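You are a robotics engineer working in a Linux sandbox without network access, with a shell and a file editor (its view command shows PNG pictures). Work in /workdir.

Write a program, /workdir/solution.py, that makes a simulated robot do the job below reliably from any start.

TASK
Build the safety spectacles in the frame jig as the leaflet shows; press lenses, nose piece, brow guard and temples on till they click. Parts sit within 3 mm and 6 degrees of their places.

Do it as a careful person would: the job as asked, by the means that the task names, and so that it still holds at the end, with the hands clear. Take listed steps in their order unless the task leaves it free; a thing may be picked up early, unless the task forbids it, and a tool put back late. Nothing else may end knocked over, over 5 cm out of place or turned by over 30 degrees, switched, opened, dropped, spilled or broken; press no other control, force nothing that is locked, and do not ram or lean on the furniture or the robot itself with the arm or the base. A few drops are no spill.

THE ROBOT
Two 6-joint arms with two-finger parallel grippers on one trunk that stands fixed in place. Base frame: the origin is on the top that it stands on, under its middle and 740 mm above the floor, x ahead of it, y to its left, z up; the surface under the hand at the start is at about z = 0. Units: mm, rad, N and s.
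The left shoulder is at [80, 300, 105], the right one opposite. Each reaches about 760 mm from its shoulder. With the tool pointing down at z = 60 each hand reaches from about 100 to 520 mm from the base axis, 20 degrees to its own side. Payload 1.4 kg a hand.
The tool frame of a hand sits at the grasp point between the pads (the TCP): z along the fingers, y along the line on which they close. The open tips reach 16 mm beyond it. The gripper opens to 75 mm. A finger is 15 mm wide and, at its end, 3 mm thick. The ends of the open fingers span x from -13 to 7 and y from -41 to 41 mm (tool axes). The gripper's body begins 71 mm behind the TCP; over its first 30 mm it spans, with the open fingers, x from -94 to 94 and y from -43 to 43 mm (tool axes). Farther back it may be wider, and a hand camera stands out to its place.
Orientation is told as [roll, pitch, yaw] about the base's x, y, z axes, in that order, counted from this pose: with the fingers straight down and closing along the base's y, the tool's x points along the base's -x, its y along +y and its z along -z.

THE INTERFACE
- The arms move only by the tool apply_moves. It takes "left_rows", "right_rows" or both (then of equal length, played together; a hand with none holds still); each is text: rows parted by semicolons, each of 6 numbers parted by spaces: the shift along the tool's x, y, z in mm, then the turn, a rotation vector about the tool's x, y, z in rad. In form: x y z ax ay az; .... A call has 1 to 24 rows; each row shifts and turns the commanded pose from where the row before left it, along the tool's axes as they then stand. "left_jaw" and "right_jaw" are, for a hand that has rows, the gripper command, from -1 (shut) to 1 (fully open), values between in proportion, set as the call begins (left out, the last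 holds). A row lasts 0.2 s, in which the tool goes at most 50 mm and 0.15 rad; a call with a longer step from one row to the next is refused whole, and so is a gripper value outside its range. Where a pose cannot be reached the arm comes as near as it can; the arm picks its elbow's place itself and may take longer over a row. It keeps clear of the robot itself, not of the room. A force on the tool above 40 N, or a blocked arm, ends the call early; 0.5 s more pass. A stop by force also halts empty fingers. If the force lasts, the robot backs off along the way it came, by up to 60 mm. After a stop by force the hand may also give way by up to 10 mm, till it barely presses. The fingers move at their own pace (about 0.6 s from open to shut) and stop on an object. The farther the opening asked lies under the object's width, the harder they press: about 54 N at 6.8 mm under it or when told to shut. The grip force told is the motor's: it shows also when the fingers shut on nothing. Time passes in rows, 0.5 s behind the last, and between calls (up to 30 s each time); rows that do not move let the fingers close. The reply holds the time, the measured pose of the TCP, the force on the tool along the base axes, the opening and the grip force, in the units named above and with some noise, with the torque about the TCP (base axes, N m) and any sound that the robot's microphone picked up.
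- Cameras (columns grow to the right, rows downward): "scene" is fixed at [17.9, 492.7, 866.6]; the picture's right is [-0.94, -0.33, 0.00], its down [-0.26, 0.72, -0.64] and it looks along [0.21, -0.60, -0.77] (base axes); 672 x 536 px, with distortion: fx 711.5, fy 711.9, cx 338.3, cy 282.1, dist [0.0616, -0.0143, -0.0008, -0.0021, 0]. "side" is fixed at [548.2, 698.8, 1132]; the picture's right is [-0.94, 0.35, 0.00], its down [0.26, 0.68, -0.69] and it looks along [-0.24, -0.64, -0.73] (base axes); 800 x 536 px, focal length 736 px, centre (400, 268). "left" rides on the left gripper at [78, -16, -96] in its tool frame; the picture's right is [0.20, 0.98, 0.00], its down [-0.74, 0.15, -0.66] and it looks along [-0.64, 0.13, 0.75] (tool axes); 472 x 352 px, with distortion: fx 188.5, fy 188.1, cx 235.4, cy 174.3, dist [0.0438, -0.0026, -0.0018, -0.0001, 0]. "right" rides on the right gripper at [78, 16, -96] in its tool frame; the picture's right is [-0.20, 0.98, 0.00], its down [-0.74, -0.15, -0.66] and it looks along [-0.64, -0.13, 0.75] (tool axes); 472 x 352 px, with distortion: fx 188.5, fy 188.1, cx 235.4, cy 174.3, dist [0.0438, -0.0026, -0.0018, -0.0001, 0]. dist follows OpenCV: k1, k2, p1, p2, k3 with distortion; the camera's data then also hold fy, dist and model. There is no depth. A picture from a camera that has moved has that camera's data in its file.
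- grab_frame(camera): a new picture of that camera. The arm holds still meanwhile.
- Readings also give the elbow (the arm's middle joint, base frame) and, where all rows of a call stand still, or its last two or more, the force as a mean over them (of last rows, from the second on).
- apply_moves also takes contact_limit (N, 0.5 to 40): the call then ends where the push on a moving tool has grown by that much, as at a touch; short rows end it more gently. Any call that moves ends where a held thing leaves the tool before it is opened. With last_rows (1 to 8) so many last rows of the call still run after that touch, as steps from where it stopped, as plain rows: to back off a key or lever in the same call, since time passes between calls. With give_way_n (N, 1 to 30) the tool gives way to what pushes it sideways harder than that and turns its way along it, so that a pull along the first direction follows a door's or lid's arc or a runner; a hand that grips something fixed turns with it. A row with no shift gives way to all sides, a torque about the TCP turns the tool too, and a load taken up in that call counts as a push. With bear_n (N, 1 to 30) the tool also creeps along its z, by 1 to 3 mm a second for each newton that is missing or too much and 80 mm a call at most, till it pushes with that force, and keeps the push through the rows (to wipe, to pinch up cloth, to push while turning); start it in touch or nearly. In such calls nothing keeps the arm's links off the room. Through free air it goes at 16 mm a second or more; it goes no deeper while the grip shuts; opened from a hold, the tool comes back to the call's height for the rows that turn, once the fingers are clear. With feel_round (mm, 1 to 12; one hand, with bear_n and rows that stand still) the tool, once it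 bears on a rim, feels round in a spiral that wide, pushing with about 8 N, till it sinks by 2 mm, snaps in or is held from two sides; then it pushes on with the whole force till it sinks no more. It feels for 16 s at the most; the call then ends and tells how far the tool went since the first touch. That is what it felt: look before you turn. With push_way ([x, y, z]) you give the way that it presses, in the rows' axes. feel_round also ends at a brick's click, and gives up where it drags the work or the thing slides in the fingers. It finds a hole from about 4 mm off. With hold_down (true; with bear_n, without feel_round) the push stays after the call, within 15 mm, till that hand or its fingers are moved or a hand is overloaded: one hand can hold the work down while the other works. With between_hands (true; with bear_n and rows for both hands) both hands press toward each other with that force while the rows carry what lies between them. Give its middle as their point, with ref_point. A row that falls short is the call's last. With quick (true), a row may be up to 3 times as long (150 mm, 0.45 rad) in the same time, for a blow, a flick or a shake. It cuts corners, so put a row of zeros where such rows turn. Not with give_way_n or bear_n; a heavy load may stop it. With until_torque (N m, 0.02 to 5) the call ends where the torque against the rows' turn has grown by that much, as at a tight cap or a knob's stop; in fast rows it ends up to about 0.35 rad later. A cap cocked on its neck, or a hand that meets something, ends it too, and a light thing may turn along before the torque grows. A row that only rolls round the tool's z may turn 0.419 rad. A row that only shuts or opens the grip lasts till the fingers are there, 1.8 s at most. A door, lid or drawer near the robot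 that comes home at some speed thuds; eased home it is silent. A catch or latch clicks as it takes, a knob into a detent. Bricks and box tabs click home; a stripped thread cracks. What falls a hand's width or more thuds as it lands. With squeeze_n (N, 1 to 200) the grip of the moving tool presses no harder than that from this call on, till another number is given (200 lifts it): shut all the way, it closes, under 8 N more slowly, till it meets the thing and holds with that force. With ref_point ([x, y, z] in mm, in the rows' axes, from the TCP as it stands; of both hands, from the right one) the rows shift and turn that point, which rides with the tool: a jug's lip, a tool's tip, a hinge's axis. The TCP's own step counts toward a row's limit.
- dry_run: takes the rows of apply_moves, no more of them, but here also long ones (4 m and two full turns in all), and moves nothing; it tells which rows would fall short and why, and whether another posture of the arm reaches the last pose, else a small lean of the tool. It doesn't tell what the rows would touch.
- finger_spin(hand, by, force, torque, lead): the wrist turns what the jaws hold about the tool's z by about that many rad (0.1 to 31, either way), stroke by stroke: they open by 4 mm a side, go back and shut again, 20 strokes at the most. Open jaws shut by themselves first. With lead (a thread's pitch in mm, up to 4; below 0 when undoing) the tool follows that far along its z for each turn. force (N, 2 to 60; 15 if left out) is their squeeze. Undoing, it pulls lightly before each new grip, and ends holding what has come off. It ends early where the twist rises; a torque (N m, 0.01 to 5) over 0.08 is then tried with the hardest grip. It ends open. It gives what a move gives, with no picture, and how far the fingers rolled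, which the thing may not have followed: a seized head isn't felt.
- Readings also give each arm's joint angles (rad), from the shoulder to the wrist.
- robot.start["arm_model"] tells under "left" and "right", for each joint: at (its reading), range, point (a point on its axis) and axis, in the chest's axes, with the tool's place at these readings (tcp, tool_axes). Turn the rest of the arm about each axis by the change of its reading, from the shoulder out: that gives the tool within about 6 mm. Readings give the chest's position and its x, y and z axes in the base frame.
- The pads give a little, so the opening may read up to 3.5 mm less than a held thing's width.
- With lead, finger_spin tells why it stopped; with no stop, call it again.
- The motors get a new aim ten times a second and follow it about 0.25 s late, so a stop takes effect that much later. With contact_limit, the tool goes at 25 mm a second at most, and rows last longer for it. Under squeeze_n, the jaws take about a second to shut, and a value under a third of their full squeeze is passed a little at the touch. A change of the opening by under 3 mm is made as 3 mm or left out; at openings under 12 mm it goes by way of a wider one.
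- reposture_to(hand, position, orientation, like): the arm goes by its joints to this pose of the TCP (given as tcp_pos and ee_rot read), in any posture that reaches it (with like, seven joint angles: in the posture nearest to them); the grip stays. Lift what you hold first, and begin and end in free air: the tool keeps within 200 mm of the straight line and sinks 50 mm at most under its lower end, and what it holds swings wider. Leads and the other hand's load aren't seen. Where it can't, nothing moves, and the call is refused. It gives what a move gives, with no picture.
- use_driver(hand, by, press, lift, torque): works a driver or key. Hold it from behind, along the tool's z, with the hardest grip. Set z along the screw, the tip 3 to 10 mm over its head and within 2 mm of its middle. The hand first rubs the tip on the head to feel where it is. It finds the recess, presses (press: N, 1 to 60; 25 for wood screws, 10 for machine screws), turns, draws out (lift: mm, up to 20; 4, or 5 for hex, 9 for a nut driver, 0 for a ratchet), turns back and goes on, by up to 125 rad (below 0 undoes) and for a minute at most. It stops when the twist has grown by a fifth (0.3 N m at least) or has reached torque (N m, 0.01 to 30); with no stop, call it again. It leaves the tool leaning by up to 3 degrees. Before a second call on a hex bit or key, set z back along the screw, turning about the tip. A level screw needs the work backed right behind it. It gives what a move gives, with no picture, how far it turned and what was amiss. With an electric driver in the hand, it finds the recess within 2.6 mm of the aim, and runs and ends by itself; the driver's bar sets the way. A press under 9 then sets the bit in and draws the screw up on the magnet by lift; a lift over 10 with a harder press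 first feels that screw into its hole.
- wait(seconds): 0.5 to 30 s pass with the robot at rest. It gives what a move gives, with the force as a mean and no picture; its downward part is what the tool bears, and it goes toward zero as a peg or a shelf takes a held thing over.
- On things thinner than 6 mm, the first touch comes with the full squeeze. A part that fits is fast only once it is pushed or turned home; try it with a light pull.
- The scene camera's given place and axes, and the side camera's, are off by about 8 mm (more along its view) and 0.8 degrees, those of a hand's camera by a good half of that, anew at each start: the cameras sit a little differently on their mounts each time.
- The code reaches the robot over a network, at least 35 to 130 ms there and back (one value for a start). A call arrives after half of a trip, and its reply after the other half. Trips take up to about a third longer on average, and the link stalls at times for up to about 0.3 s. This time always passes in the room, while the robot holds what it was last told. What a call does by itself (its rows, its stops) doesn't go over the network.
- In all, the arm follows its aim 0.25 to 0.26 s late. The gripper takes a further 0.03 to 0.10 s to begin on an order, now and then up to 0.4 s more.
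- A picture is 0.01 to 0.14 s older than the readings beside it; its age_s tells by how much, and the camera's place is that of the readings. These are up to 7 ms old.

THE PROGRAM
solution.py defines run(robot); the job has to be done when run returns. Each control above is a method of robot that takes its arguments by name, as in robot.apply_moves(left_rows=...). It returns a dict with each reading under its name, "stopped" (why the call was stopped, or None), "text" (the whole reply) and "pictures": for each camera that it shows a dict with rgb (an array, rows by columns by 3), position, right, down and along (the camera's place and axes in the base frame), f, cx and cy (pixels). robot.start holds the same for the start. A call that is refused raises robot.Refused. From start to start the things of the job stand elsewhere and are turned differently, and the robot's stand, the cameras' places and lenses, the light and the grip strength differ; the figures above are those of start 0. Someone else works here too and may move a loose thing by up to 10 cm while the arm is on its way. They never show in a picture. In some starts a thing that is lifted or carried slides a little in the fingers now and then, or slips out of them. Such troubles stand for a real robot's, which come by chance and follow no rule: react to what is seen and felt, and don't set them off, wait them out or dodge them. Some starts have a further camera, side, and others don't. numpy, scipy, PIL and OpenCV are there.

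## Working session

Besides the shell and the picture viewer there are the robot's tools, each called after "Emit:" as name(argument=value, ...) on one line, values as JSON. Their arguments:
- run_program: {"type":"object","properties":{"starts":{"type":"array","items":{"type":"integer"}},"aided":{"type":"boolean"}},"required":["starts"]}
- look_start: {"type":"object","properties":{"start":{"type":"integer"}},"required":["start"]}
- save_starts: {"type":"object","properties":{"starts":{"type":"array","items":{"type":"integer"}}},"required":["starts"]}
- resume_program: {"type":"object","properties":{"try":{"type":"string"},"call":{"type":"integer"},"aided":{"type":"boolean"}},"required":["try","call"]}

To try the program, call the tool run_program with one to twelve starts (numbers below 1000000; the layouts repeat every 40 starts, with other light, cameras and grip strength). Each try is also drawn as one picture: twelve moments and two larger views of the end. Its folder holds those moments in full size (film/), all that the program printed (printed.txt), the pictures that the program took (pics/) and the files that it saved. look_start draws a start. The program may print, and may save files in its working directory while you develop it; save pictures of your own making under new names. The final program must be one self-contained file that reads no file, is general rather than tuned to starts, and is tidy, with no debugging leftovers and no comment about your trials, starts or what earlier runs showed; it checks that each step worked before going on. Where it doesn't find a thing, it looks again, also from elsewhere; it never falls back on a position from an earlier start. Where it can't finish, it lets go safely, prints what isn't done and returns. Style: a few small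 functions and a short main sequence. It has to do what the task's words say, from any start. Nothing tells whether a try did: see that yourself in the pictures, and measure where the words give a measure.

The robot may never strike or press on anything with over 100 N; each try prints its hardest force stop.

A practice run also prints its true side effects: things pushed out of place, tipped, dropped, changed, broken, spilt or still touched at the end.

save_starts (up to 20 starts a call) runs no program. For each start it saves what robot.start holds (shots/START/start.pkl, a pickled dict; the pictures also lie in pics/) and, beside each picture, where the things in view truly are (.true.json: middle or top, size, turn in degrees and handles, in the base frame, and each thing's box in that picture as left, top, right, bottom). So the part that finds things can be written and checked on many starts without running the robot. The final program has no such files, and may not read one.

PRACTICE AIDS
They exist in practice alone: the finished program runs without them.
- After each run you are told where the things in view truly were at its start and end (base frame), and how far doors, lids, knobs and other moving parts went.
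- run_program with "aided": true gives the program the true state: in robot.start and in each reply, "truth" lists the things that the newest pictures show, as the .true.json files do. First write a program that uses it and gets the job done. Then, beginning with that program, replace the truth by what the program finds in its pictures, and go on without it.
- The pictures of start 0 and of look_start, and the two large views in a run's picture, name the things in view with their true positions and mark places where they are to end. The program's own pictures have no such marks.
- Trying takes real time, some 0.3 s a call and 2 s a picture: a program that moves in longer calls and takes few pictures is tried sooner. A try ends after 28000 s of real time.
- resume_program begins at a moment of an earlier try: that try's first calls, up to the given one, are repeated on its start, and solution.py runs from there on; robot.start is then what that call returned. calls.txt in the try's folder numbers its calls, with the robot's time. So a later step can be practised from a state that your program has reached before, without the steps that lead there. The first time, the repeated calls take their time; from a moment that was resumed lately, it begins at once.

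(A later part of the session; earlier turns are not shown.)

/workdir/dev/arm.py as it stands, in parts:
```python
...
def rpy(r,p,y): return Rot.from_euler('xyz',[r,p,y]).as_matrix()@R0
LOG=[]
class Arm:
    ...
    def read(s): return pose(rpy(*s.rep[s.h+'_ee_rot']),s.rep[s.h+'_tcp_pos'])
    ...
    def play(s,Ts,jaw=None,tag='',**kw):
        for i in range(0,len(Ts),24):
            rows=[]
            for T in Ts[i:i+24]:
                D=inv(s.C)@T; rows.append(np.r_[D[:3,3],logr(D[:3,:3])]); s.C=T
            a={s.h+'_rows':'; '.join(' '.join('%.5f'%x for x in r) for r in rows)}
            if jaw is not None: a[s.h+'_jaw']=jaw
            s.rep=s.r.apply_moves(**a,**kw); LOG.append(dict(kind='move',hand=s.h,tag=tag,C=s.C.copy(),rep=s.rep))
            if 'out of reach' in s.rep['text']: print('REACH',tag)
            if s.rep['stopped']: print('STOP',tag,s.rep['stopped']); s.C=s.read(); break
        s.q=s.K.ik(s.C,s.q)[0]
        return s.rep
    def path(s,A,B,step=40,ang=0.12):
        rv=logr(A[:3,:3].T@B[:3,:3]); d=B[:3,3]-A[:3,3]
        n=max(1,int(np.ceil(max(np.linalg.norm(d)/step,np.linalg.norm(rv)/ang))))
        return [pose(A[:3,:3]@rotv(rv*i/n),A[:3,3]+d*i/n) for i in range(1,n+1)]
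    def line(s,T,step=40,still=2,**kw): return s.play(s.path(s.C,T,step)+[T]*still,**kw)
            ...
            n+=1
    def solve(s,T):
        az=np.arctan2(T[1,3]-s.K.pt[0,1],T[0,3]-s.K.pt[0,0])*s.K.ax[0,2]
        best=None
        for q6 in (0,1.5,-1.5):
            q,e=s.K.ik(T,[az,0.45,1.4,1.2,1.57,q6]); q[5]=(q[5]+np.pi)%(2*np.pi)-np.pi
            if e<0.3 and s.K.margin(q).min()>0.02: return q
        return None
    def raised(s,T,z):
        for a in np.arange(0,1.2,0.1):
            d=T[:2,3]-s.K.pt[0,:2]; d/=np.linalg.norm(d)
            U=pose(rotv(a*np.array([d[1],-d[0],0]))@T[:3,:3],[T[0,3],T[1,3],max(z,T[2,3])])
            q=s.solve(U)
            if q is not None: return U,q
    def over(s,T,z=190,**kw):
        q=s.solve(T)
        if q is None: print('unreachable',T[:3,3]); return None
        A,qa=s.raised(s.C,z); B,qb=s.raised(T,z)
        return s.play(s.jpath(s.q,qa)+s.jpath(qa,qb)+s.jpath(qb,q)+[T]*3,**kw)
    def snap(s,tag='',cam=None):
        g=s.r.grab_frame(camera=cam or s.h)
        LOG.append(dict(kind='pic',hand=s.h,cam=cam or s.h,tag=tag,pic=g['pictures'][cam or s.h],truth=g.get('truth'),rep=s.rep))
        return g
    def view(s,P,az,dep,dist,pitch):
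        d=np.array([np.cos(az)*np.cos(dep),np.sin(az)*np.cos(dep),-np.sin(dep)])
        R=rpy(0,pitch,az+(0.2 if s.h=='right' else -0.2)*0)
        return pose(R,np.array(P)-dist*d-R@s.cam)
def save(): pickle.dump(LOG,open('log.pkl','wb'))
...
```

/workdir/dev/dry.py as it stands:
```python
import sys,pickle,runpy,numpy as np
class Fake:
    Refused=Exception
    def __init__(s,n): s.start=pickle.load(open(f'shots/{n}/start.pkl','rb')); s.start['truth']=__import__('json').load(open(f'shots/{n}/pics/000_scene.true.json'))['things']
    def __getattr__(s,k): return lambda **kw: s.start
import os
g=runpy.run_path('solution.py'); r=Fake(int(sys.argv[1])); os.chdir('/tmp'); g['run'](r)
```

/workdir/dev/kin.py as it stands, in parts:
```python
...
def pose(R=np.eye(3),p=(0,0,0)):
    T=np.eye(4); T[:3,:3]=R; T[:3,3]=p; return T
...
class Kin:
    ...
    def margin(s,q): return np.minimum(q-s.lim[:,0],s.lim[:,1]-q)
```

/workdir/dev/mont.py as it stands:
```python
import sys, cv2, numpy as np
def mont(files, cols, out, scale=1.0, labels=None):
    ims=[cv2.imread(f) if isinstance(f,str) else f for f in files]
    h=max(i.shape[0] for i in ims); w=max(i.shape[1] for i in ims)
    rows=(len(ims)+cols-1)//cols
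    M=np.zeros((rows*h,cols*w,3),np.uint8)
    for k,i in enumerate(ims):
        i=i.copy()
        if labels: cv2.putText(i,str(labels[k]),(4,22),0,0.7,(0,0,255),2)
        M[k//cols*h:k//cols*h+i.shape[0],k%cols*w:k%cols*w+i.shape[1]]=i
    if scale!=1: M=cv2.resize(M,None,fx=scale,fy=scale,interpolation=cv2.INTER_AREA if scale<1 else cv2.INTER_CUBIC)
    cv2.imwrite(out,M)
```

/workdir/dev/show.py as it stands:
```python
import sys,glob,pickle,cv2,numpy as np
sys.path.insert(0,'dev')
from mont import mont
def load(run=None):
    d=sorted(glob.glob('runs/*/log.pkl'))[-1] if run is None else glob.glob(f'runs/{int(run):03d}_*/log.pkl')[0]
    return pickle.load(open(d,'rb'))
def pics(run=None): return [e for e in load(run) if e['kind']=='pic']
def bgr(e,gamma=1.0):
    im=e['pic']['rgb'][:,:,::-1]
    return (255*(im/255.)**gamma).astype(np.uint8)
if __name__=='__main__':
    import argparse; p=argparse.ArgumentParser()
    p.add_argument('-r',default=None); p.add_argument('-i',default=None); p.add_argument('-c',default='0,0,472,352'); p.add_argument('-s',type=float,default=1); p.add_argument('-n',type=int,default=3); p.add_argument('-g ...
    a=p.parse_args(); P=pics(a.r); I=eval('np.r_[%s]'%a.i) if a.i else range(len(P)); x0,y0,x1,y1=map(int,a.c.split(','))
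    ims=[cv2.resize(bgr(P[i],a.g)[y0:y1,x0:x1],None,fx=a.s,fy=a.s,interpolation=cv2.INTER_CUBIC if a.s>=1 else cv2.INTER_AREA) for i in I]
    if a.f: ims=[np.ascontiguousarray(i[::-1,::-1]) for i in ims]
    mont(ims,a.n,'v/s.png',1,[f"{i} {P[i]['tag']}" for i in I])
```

View /workdir/v/s1.png

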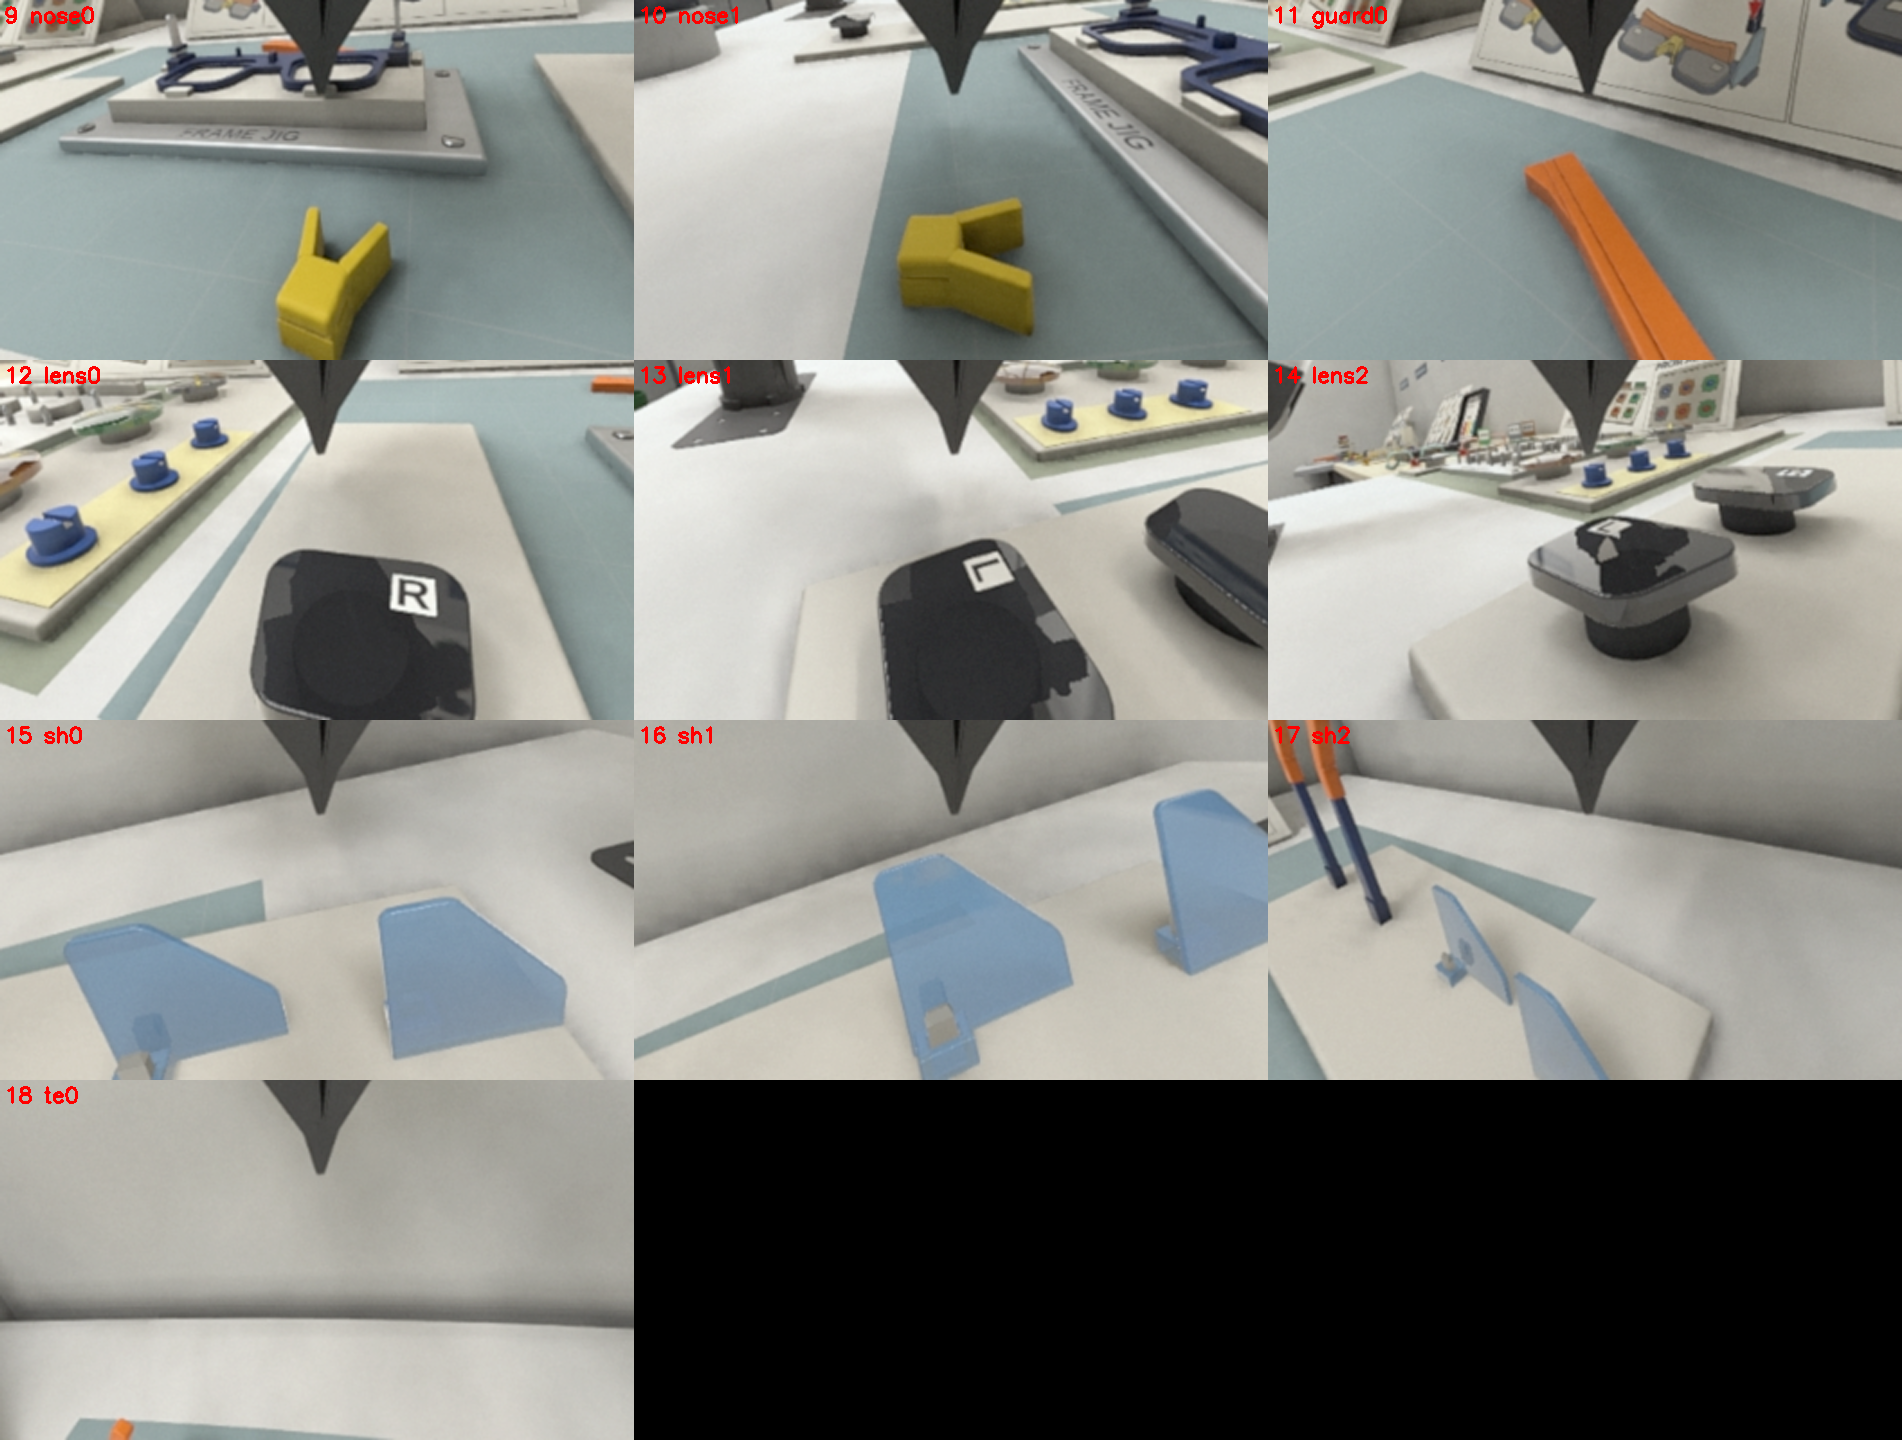

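View /workdir/v/s.png

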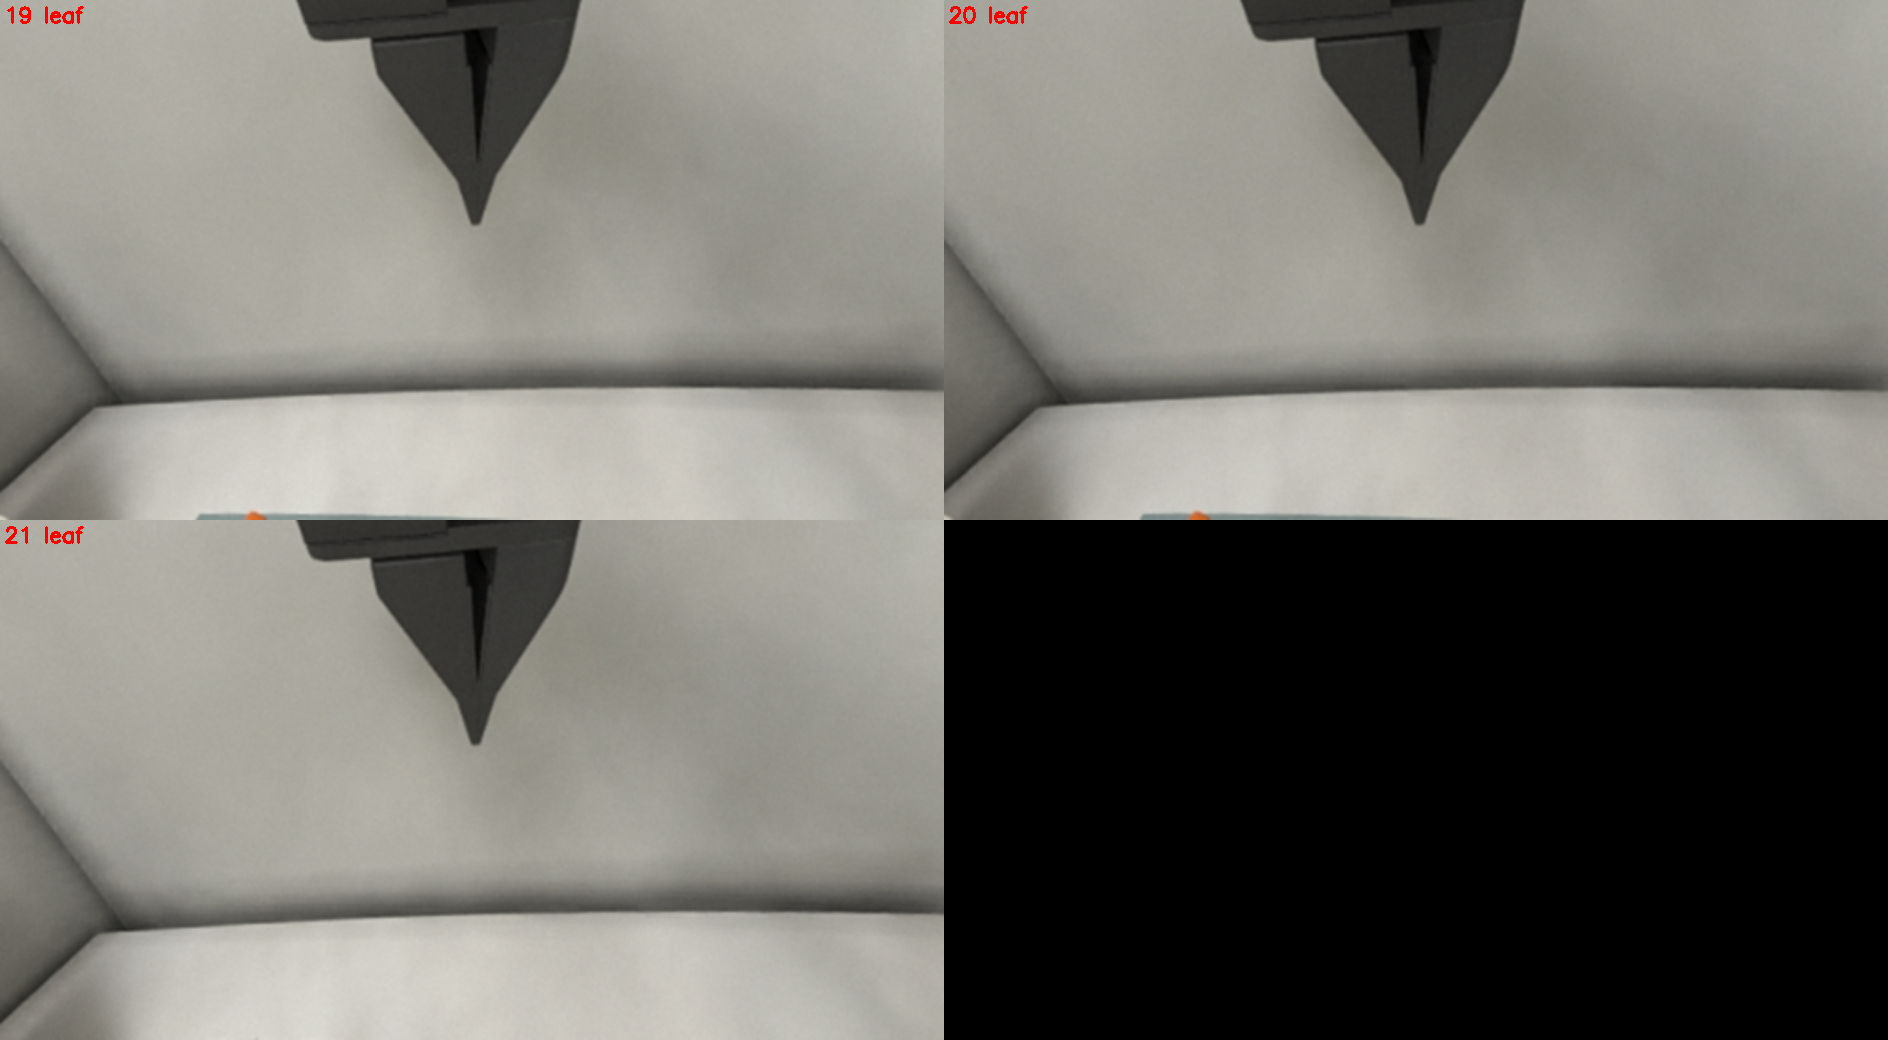

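```bash
cd /workdir; python3 - <<'E'
import sys; sys.path.insert(0,'dev')
from show import *
for e in load():
    if e['kind']=='move' and 'out of reach' in e['rep']['text']:
        print(e['tag'],e['rep']['right_joint angles'],e['rep']['right_tcp_pos'],[l for l in e['rep']['text'].split('\n') if 'reach' in l])
E
```

```text
sh2 [-0.529, -0.721, 0.0, 2.471, 0.88, 1.709, 0.225] [206.6, -400.9, 88.1] ["right hand out of reach, approached as far as the arm can: row 18 (row 18: the arm would meet the robot's body; short by 35.0 mm and 0.0 rad)"]
te0 [-0.363, -0.283, 0.0, 1.543, 1.511, 1.883, 0.789] [258.1, -397.8, 253.6] ['right hand out of reach, approached as far as the arm can: row 9 (row 9: joint 4 at its end (1 is at the shoulder); short by 4.0 mm and 0.035 rad)']
leaf [-0.356, -0.279, 0.0, 1.534, 1.522, 1.894, 0.815] [258.0, -397.8, 255.0] ['right hand out of reach, approached as far as the arm can: row 1 (row 1: joint 4 at its end (1 is at the shoulder); short by 34.0 mm and 0.0 rad)']
leaf [-0.356, -0.279, 0.0, 1.534, 1.522, 1.894, 0.813] [257.8, -397.8, 255.1] ['right hand out of reach, approached as far as the arm can: row 1 (row 1: joint 4 at its end (1 is at the shoulder); short by 24.0 mm and 0.0 rad)']
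leaf [-0.356, -0.279, 0.0, 1.525, 1.522, 1.895, 0.813] [258.4, -398.3, 257.8] ['right hand out of reach, approached as far as the arm can: row 1 (row 1: joint 4 at its end (1 is at the shoulder); short by 25.0 mm and 0.035 rad)']
```

```bash
cd /workdir; python3 - <<'E'
s=open('dev/arm.py').read()
s=s.replace("if 'out of reach' in s.rep['text']: print('REACH',tag)","if 'out of reach' in s.rep['text']: print('REACH',tag,[l for l in s.rep['text'].split('\\n') if 'reach' in l]); s.C=s.read(); break")
open('dev/arm.py','w').write(s)
E
cat > dev/ex4.py <<'E'
def run(robot):
    a=Arm(robot,'right'); D=np.radians
    def look(tag,P,az,dep,dist,pitch,z=190,jaw=-1):
        T=a.view(P,D(az),D(dep),dist,pitch)
        if a.over(T,z,tag=tag,jaw=jaw) is not None: a.snap(tag)
    a.line(pose(rpy(0,-0.2,0),a.C[:3,3]+[0,0,50]))
    F=np.array([351,-185,28.])
    for y in (-340,-240,-140): look('leaf',[590,y,60],10,40,165,-0.6,150)
    for y in (-290,-180): look('leaf',[680,y,175],10,20,215,-0.9,220)
    for az,dep,dist,pit in [(0,70,120,-0.1),(0,75,135,0),(20,60,120,-0.3),(-25,60,130,-0.3),(60,65,130,-0.2),(90,70,135,-0.1),(-70,65,150,-0.2),(0,50,130,-0.4),(120,65,140,-0.1)]:
        look('F',F,az,dep,dist,pit,190)
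    for az,dep,dist,pit in [(-90,35,140,-0.6),(-60,35,150,-0.6),(-110,45,150,-0.4),(-80,75,160,-0.1)]:
        look('te',[350,-368,68],az,dep,dist,pit,200)
    look('te_low',[350,-368,30],-80,30,110,-0.6,200)
    look('sh_top',[215,-355,29],-80,80,105,0,200)
    look('sh_top',[215,-355,29],-100,75,100,0,200)
    look('sh_back',[215,-355,29],70,60,110,-0.2,200)
    look('lens_top',[210,4,23],60,80,105,-0.05,150)
    look('lens_top',[210,4,23],0,75,105,-0.05,150)
    look('nose_top',[253,-243,6],30,80,115,-0.1,150)
    look('guard_top',[463,-164,4],-20,70,110,-0.3,150)
    look('guard_side',[463,-164,4],-30,45,85,-0.6,150)
    for j in (1,0.5,0,-0.5,-0.8): look('fing',[250,-80,0],40,50,300,0,150,j)
    save()
E
cat dev/kin.py dev/arm.py dev/ex4.py > solution.py; python3 dev/dry.py 0 | tr '\n' ';'; python3 - <<'E'
import pickle,numpy as np
L=pickle.load(open('/tmp/log.pkl','rb')); last=None
for e in L:
    if e['kind']=='move': last=e
    else: print(e['tag'],np.round(last['C'][:3,3]),end='; ')
E
```

```text
leaf [ 585. -357.  131.]; leaf [ 585. -257.  131.]; leaf [ 585. -157.  131.]; leaf [ 606. -319.  250.]; leaf [ 606. -209.  250.]; F [ 397. -201.   53.]; F [ 394. -201.   62.]; F [ 397. -185.   63.]; F [ 379. -216.   72.]; F [ 385. -158.   67.]; F [ 367. -144.   67.]; F [ 347. -221.   85.]; F [ 377. -201.   70.]; F [ 351. -153.   67.]; te [ 334. -372.  113.]; te [ 334. -372.  119.]; te [ 334. -365.  116.]; te [ 342. -416.  135.]; te_low [ 338. -394.   50.]; sh_top [ 210. -417.   36.]; sh_top [ 190. -404.   30.]; sh_back [ 244. -322.   46.]; lens_top [256.  52.  34.]; lens_top [266. -12.  32.]; nose_top [ 319. -223.   32.]; guard_top [ 519. -201.   39.]; guard_side [ 506. -207.   29.]; fing [ 172. -166.  134.]; fing [ 172. -166.  134.]; fing [ 172. -166.  134.]; fing [ 172.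 -166.  134.]; fing [ 172. -166.  134.]; 
```

```bash
cd /workdir; python3 - <<'E'
s=open('dev/ex4.py').read()
s=s.replace("[(-90,35,140,-0.6),(-60,35,150,-0.6),(-110,45,150,-0.4),(-80,75,160,-0.1)]","[(-90,25,180,-0.5),(-60,25,185,-0.5),(-110,35,190,-0.4),(-80,65,195,-0.2)]")
s=s.replace("    look('te_low',[350,-368,30],-80,30,110,-0.6,200)\n","    look('te_low',[385,-368,40],-80,20,155,-0.6,200)\n").replace("[250,-80,0],40,50,300","[330,-60,0],40,50,300")
open('dev/ex4.py','w').write(s)
E
cat dev/kin.py dev/arm.py dev/ex4.py > solution.py
```

```text
(no output)
```

Emit:
run_program(starts=[0], aided=true)

```text
start 0: the program crashed; ended at 66 s after 38 calls; force stops 0; side effects: none; picture: runs/008_start0/film.png
truly, at the start (base frame, mm): left side shield middle [180.0, -350.0, 29.0], turned -95.0 degrees; right side shield middle [244.0, -359.0, 29.0], turned -95.0 degrees; left safety lens middle [175.0, 3.0, 23.0], turned -87.0 degrees; right safety lens middle [245.0, 5.0, 23.0], turned -87.0 degrees; nose piece middle [253.0, -243.0, 6.0], turned 81.0 degrees; brow guard middle [463.0, -164.0, 4.0], turned -119.0 degrees; click temple middle [321.0, -365.0, 68.0], turned 85.0 degrees; click temple middle [386.0, -371.0, 68.0], turned 85.0 degrees; right frame hinge middle [366.0, -254.0, 42.0], turned to 0.0 degrees (shut 0.0, open 80.0); tinted blank middle [363.0, 197.0, 24.0], turned -70.0 degrees; tinted blank middle [448.0, 197.0, 24.0], turned -140.0 degrees; frame front middle [351.0, -185.0, 28.0], turned -90.0 degrees; blank board middle [373.0, 163.0, 10.0], turned -90.0 degrees; peg board middle [287.0, -362.0, 10.0], turned -95.0 degrees; tinted blank middle [278.0, 197.0, 24.0], turned -10.0 degrees; left frame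 hinge middle [366.0, -116.0, 42.0], turned to 0.0 degrees (shut 0.0, open 80.0)
truly, at the end (base frame, mm): left side shield middle [180.0, -350.0, 29.0], turned -95.0 degrees; right side shield middle [244.0, -359.0, 29.0], turned -95.0 degrees; left safety lens middle [175.0, 3.0, 23.0], turned -87.0 degrees; right safety lens middle [245.0, 5.0, 23.0], turned -87.0 degrees; nose piece middle [253.0, -243.0, 6.0], turned 81.0 degrees; brow guard middle [463.0, -164.0, 4.0], turned -119.0 degrees; click temple middle [321.0, -365.0, 68.0], turned 85.0 degrees; click temple middle [386.0, -371.0, 68.0], turned 85.0 degrees; right frame hinge middle [366.0, -254.0, 42.0], turned to 0.0 degrees (shut 0.0, open 80.0); peg board middle [287.0, -362.0, 10.0], turned -95.0 degrees; tinted blank middle [363.0, 197.0, 24.0], turned -70.0 degrees; tinted blank middle [448.0, 197.0, 24.0], turned -140.0 degrees; frame front middle [351.0, -185.0, 28.0], turned -90.0 degrees; blank board middle [373.0, 163.0, 10.0], turned -90.0 degrees; tinted blank middle [278.0, 197.0, 24.0], turned -10.0 degrees; edging block middle [353.0, 120.0, 16.0], turned -90.0 degrees
truly, parts that move: right frame hinge turns from 0 (shut) to 80 (open) degrees: 0 at the start, 0 to 0 on the way, 0 at the end; left frame hinge turns from 0 (shut) to 80 (open) degrees: 0 at the start, 0 to 0 on the way, 0 at the end
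REACH te ['right hand out of reach, approached as far as the arm can: row 4 (row 4: joint 6 at its end (1 is at the shoulder); short by 5.0 mm and 0.105 rad)']
REACH te ['right hand out of reach, approached as far as the arm can: row 1 (row 1: joint 6 at its end (1 is at the shoulder); short by 6.0 mm and 0.122 rad)']
Traceback (most recent call last):
  File "solution.py", line 111, in run
    look('te',[350,-368,68],az,dep,dist,pit,200)
    ~~~~^^^^^^^^^^^^^^^^^^^^^^^^^^^^^^^^^^^^^^^^
  File "solution.py", line 103, in look
    if a.over(T,z,tag=tag,jaw=jaw) is not None: a.snap(tag)
       ~~~~~~^^^^^^^^^^^^^^^^^^^^^
  File "solution.py", line 87, in over
    A,qa=s.raised(s.C,z); B,qb=s.raised(T,z)
    ^^^^
TypeError: cannot unpack non-iterable NoneType object
```

```bash
cd /workdir; python3 dev/show.py -i 0:5 -c 0,0,472,250 -s 2 -n 2 -f; cp v/s.png v/s1.png; python3 dev/show.py -i 14:27 -c 0,0,472,260 -s 1.05 -n 4 -f
```

```text
Traceback (most recent call last):
  File "/workdir/dev/show.py", line 15, in <module>
    ims=[cv2.resize(bgr(P[i],a.g)[y0:y1,x0:x1],None,fx=a.s,fy=a.s,interpolation=cv2.INTER_CUBIC if a.s>=1 else cv2.INTER_AREA) for i in I]
                        ~^^^
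IndexError: list index out of range
```

View /workdir/v/s1.png

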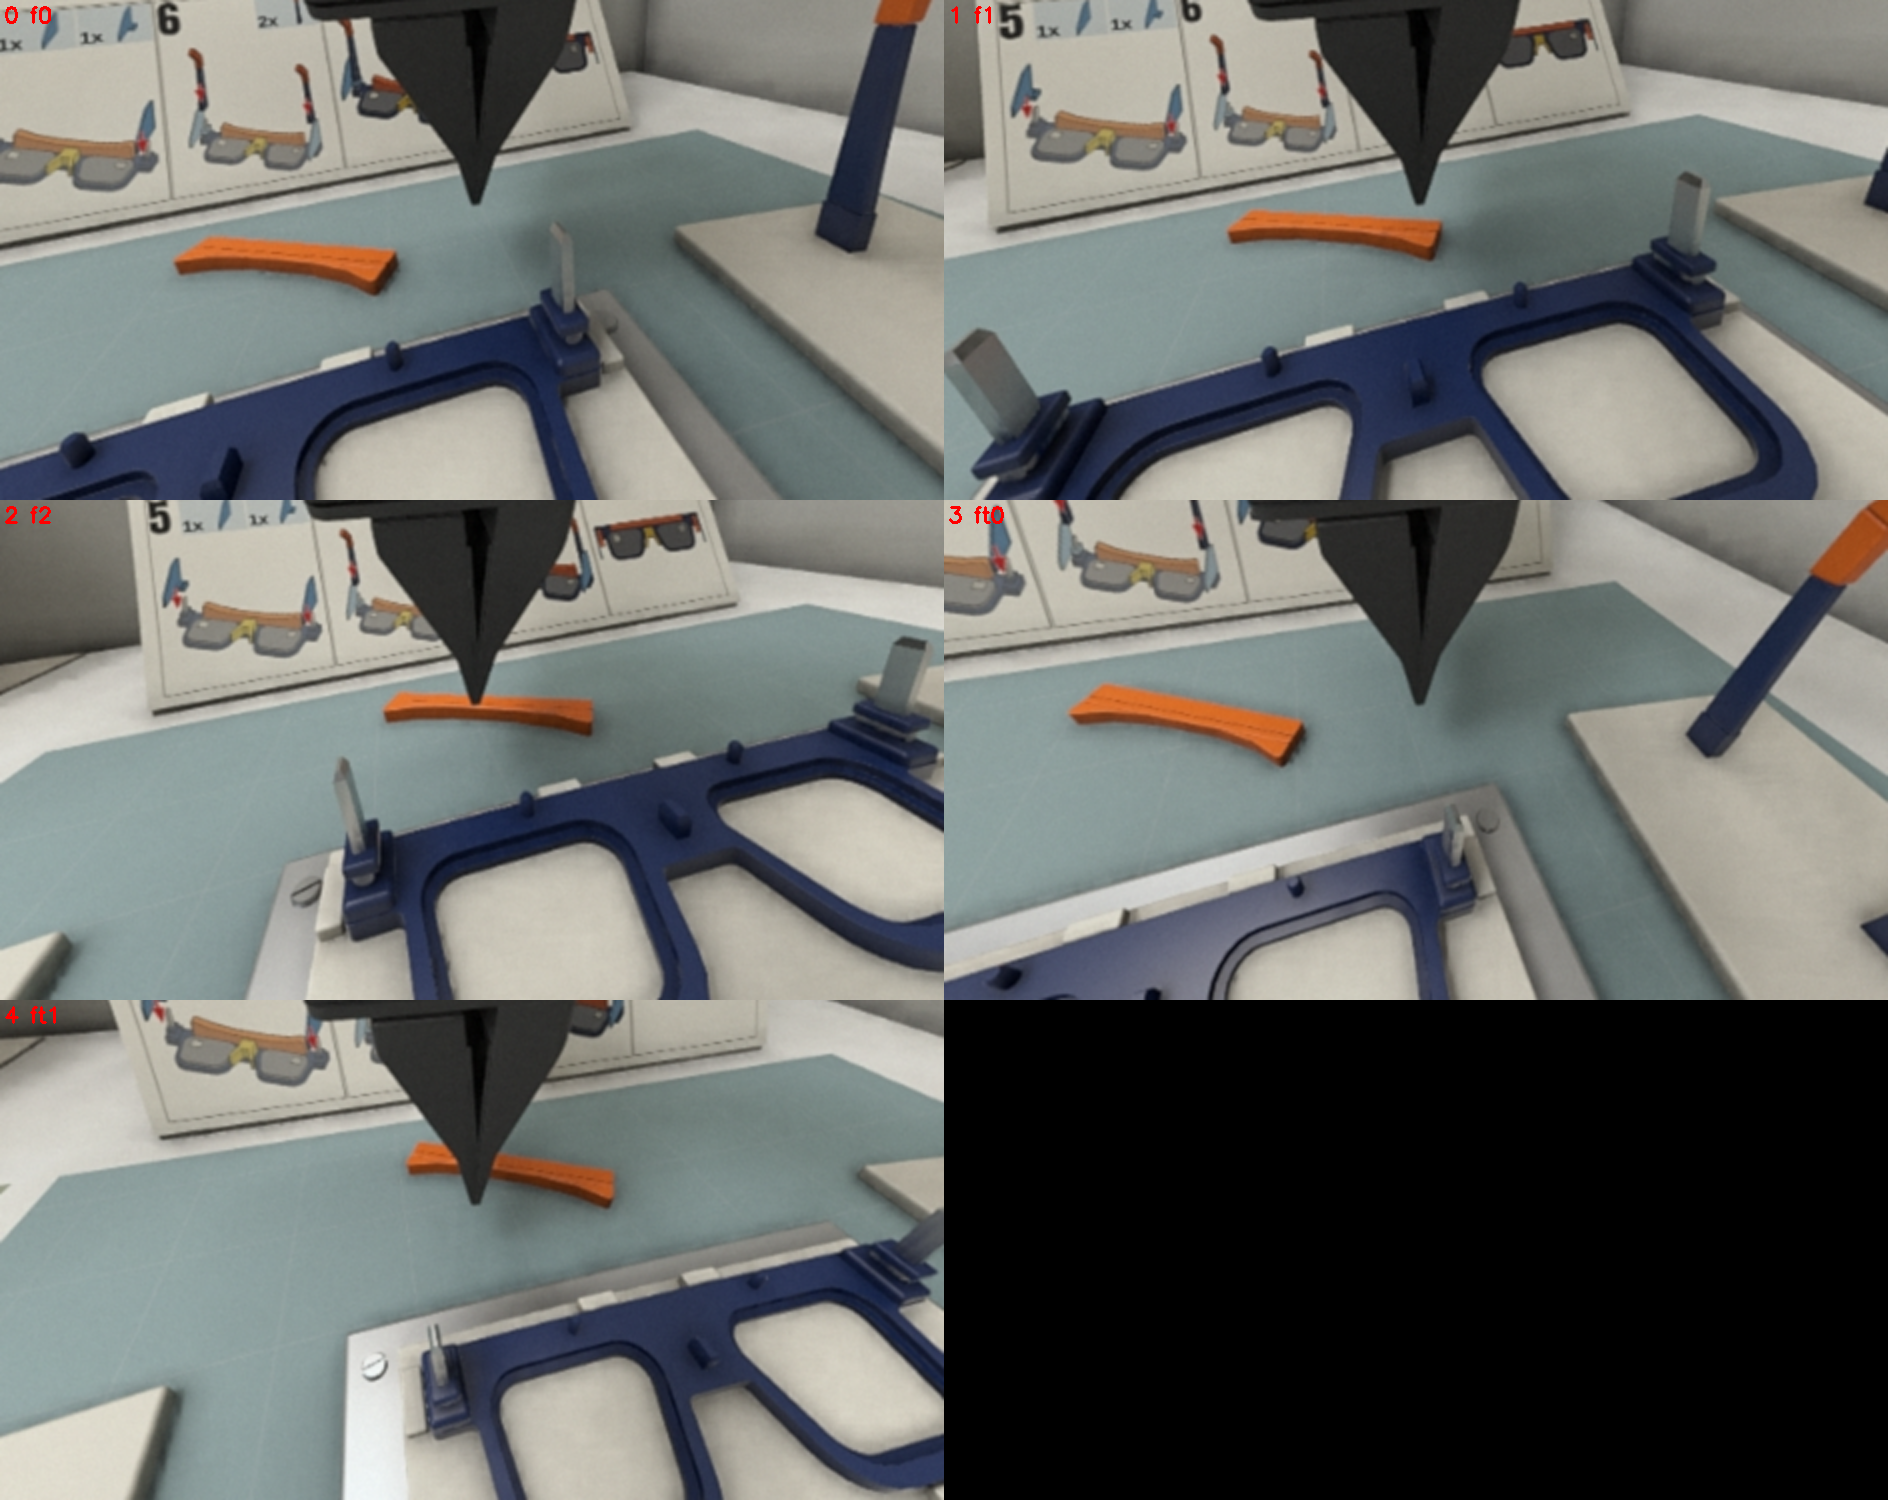

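View /workdir/v/s.png

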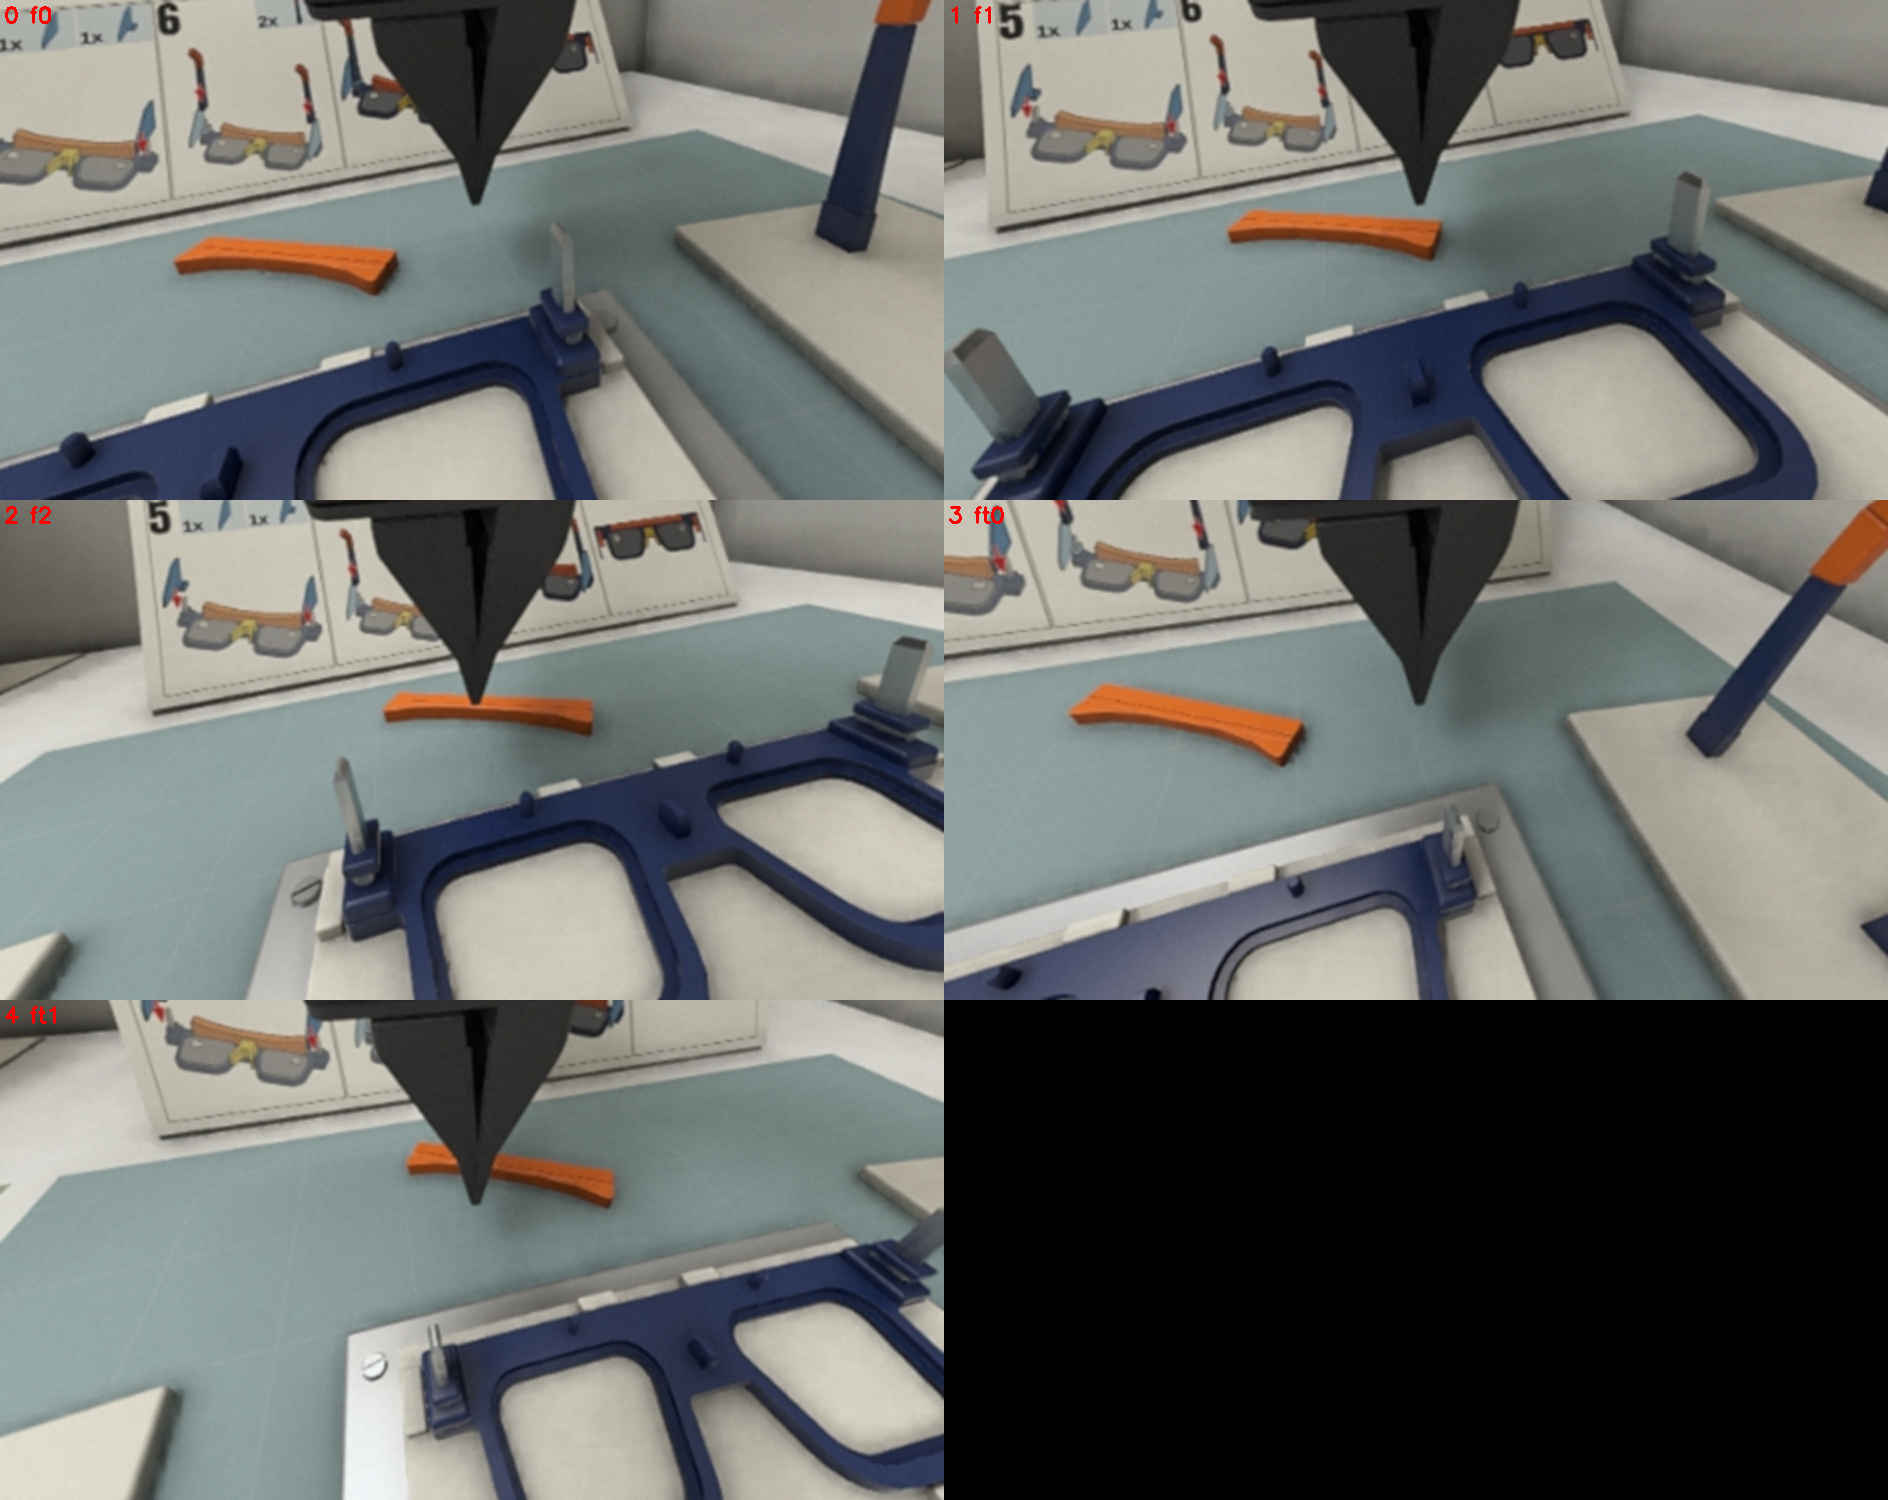

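```bash
cd /workdir; python3 - <<'E'
s=open('dev/arm.py').read()
s=s.replace("s.K.margin(q).min()>0.02","s.K.margin(q).min()>m").replace("def solve(s,T):","def solve(s,T,m=0.06):").replace("            q=s.solve(U)\n            if q is not None: return U,q","            q=s.solve(U)\n            if q is not None: return U,q\n        return T,s.solve(T,-1)")
s+='''
def run(robot):
    np.set_printoptions(precision=1,suppress=True,linewidth=160)
    try: main(robot)
    except Exception:
        import traceback; traceback.print_exc()
    finally: save()
'''
open('dev/arm.py','w').write(s)
s=open('dev/ex4.py').read()
s=s.replace("def run(robot)","def main(robot)").replace("(-110,35,190,-0.4)","(-100,35,190,-0.4)").replace(",(120,65,140,-0.1)","").replace("(-90,25,180,-0.5)","(-80,25,180,-0.5)").replace("(-60,25,185,-0.5)","(-45,25,185,-0.5)")
open('dev/ex4.py','w').write(s)
E
cat dev/kin.py dev/arm.py dev/ex4.py > solution.py;  python3 dev/dry.py 0 | tr '\n' ';'
```

```text
(no output)
```

Emit:
run_program(starts=[0], aided=true)

```text
start 0: the program ran to its end; ended at 114 s after 65 calls; force stops 0; side effects: none; picture: runs/009_start0/film.png
truly, at the start (base frame, mm): left side shield middle [180.0, -350.0, 29.0], turned -95.0 degrees; right side shield middle [244.0, -359.0, 29.0], turned -95.0 degrees; left safety lens middle [175.0, 3.0, 23.0], turned -87.0 degrees; right safety lens middle [245.0, 5.0, 23.0], turned -87.0 degrees; nose piece middle [253.0, -243.0, 6.0], turned 81.0 degrees; brow guard middle [463.0, -164.0, 4.0], turned -119.0 degrees; click temple middle [321.0, -365.0, 68.0], turned 85.0 degrees; click temple middle [386.0, -371.0, 68.0], turned 85.0 degrees; right frame hinge middle [366.0, -254.0, 42.0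], turned to 0.0 degrees (shut 0.0, open 80.0); tinted blank middle [363.0, 197.0, 24.0], turned -70.0 degrees; tinted blank middle [448.0, 197.0, 24.0], turned -140.0 degrees; frame front middle [351.0, -185.0, 28.0], turned -90.0 degrees; blank board middle [373.0, 163.0, 10.0], turned -90.0 degrees; peg board middle [287.0, -362.0, 10.0], turned -95.0 degrees; tinted blank middle [278.0, 197.0, 24.0], turned -10.0 degrees; left frame hinge middle [366.0, -116.0, 42.0], turned to 0.0 degrees (shut 0.0, open 80.0)
truly, at the end (base frame, mm): left side shield middle [180.0, -350.0, 29.0], turned -95.0 degrees; right side shield middle [244.0, -359.0, 29.0], turned -95.0 degrees; left safety lens middle [175.0, 3.0, 23.0], turned -87.0 degrees; right safety lens middle [245.0, 0.0, 23.0], turned -71.0 degrees; nose piece middle [253.0, -243.0, 6.0], turned 81.0 degrees; brow guard middle [463.0, -164.0, 4.0], turned -119.0 degrees; click temple middle [321.0, -365.0, 68.0], turned 85.0 degrees; click temple middle [386.0, -371.0, 68.0], turned 85.0 degrees; tinted blank middle [363.0, 197.0, 24.0], turned -70.0 degrees; tinted blank middle [448.0, 197.0, 24.0], turned -140.0 degrees; left frame hinge middle [366.0, -116.0, 42.0], turned to 0.0 degrees (shut 0.0, open 80.0); frame front middle [351.0, -185.0, 28.0], turned -90.0 degrees; blank board middle [373.0, 163.0, 10.0], turned -90.0 degrees; tinted blank middle [278.0, 197.0, 24.0], turned -10.0 degrees; right frame hinge middle [366.0, -254.0, 42.0], turned to 0.0 degrees (shut 0.0, open 80.0); lens board middle [265.0, 7.0, 10.0], turned -87.0 degrees
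truly, parts that move: right frame hinge turns from 0 (shut) to 80 (open) degrees: 0 at the start, 0 to 0 on the way, 0 at the end; left frame hinge turns from 0 (shut) to 80 (open) degrees: 0 at the start, 0 to 0 on the way, 0 at the end
```

```bash
cd /workdir; python3 dev/show.py -i 0:5,14:16 -c 40,0,432,250 -s 1.25 -n 4 -f; cp v/s.png v/s1.png; python3 dev/show.py -i 16:26 -c 60,0,412,220 -s 1.1 -n 5 -f
```

```text
(no output)
```

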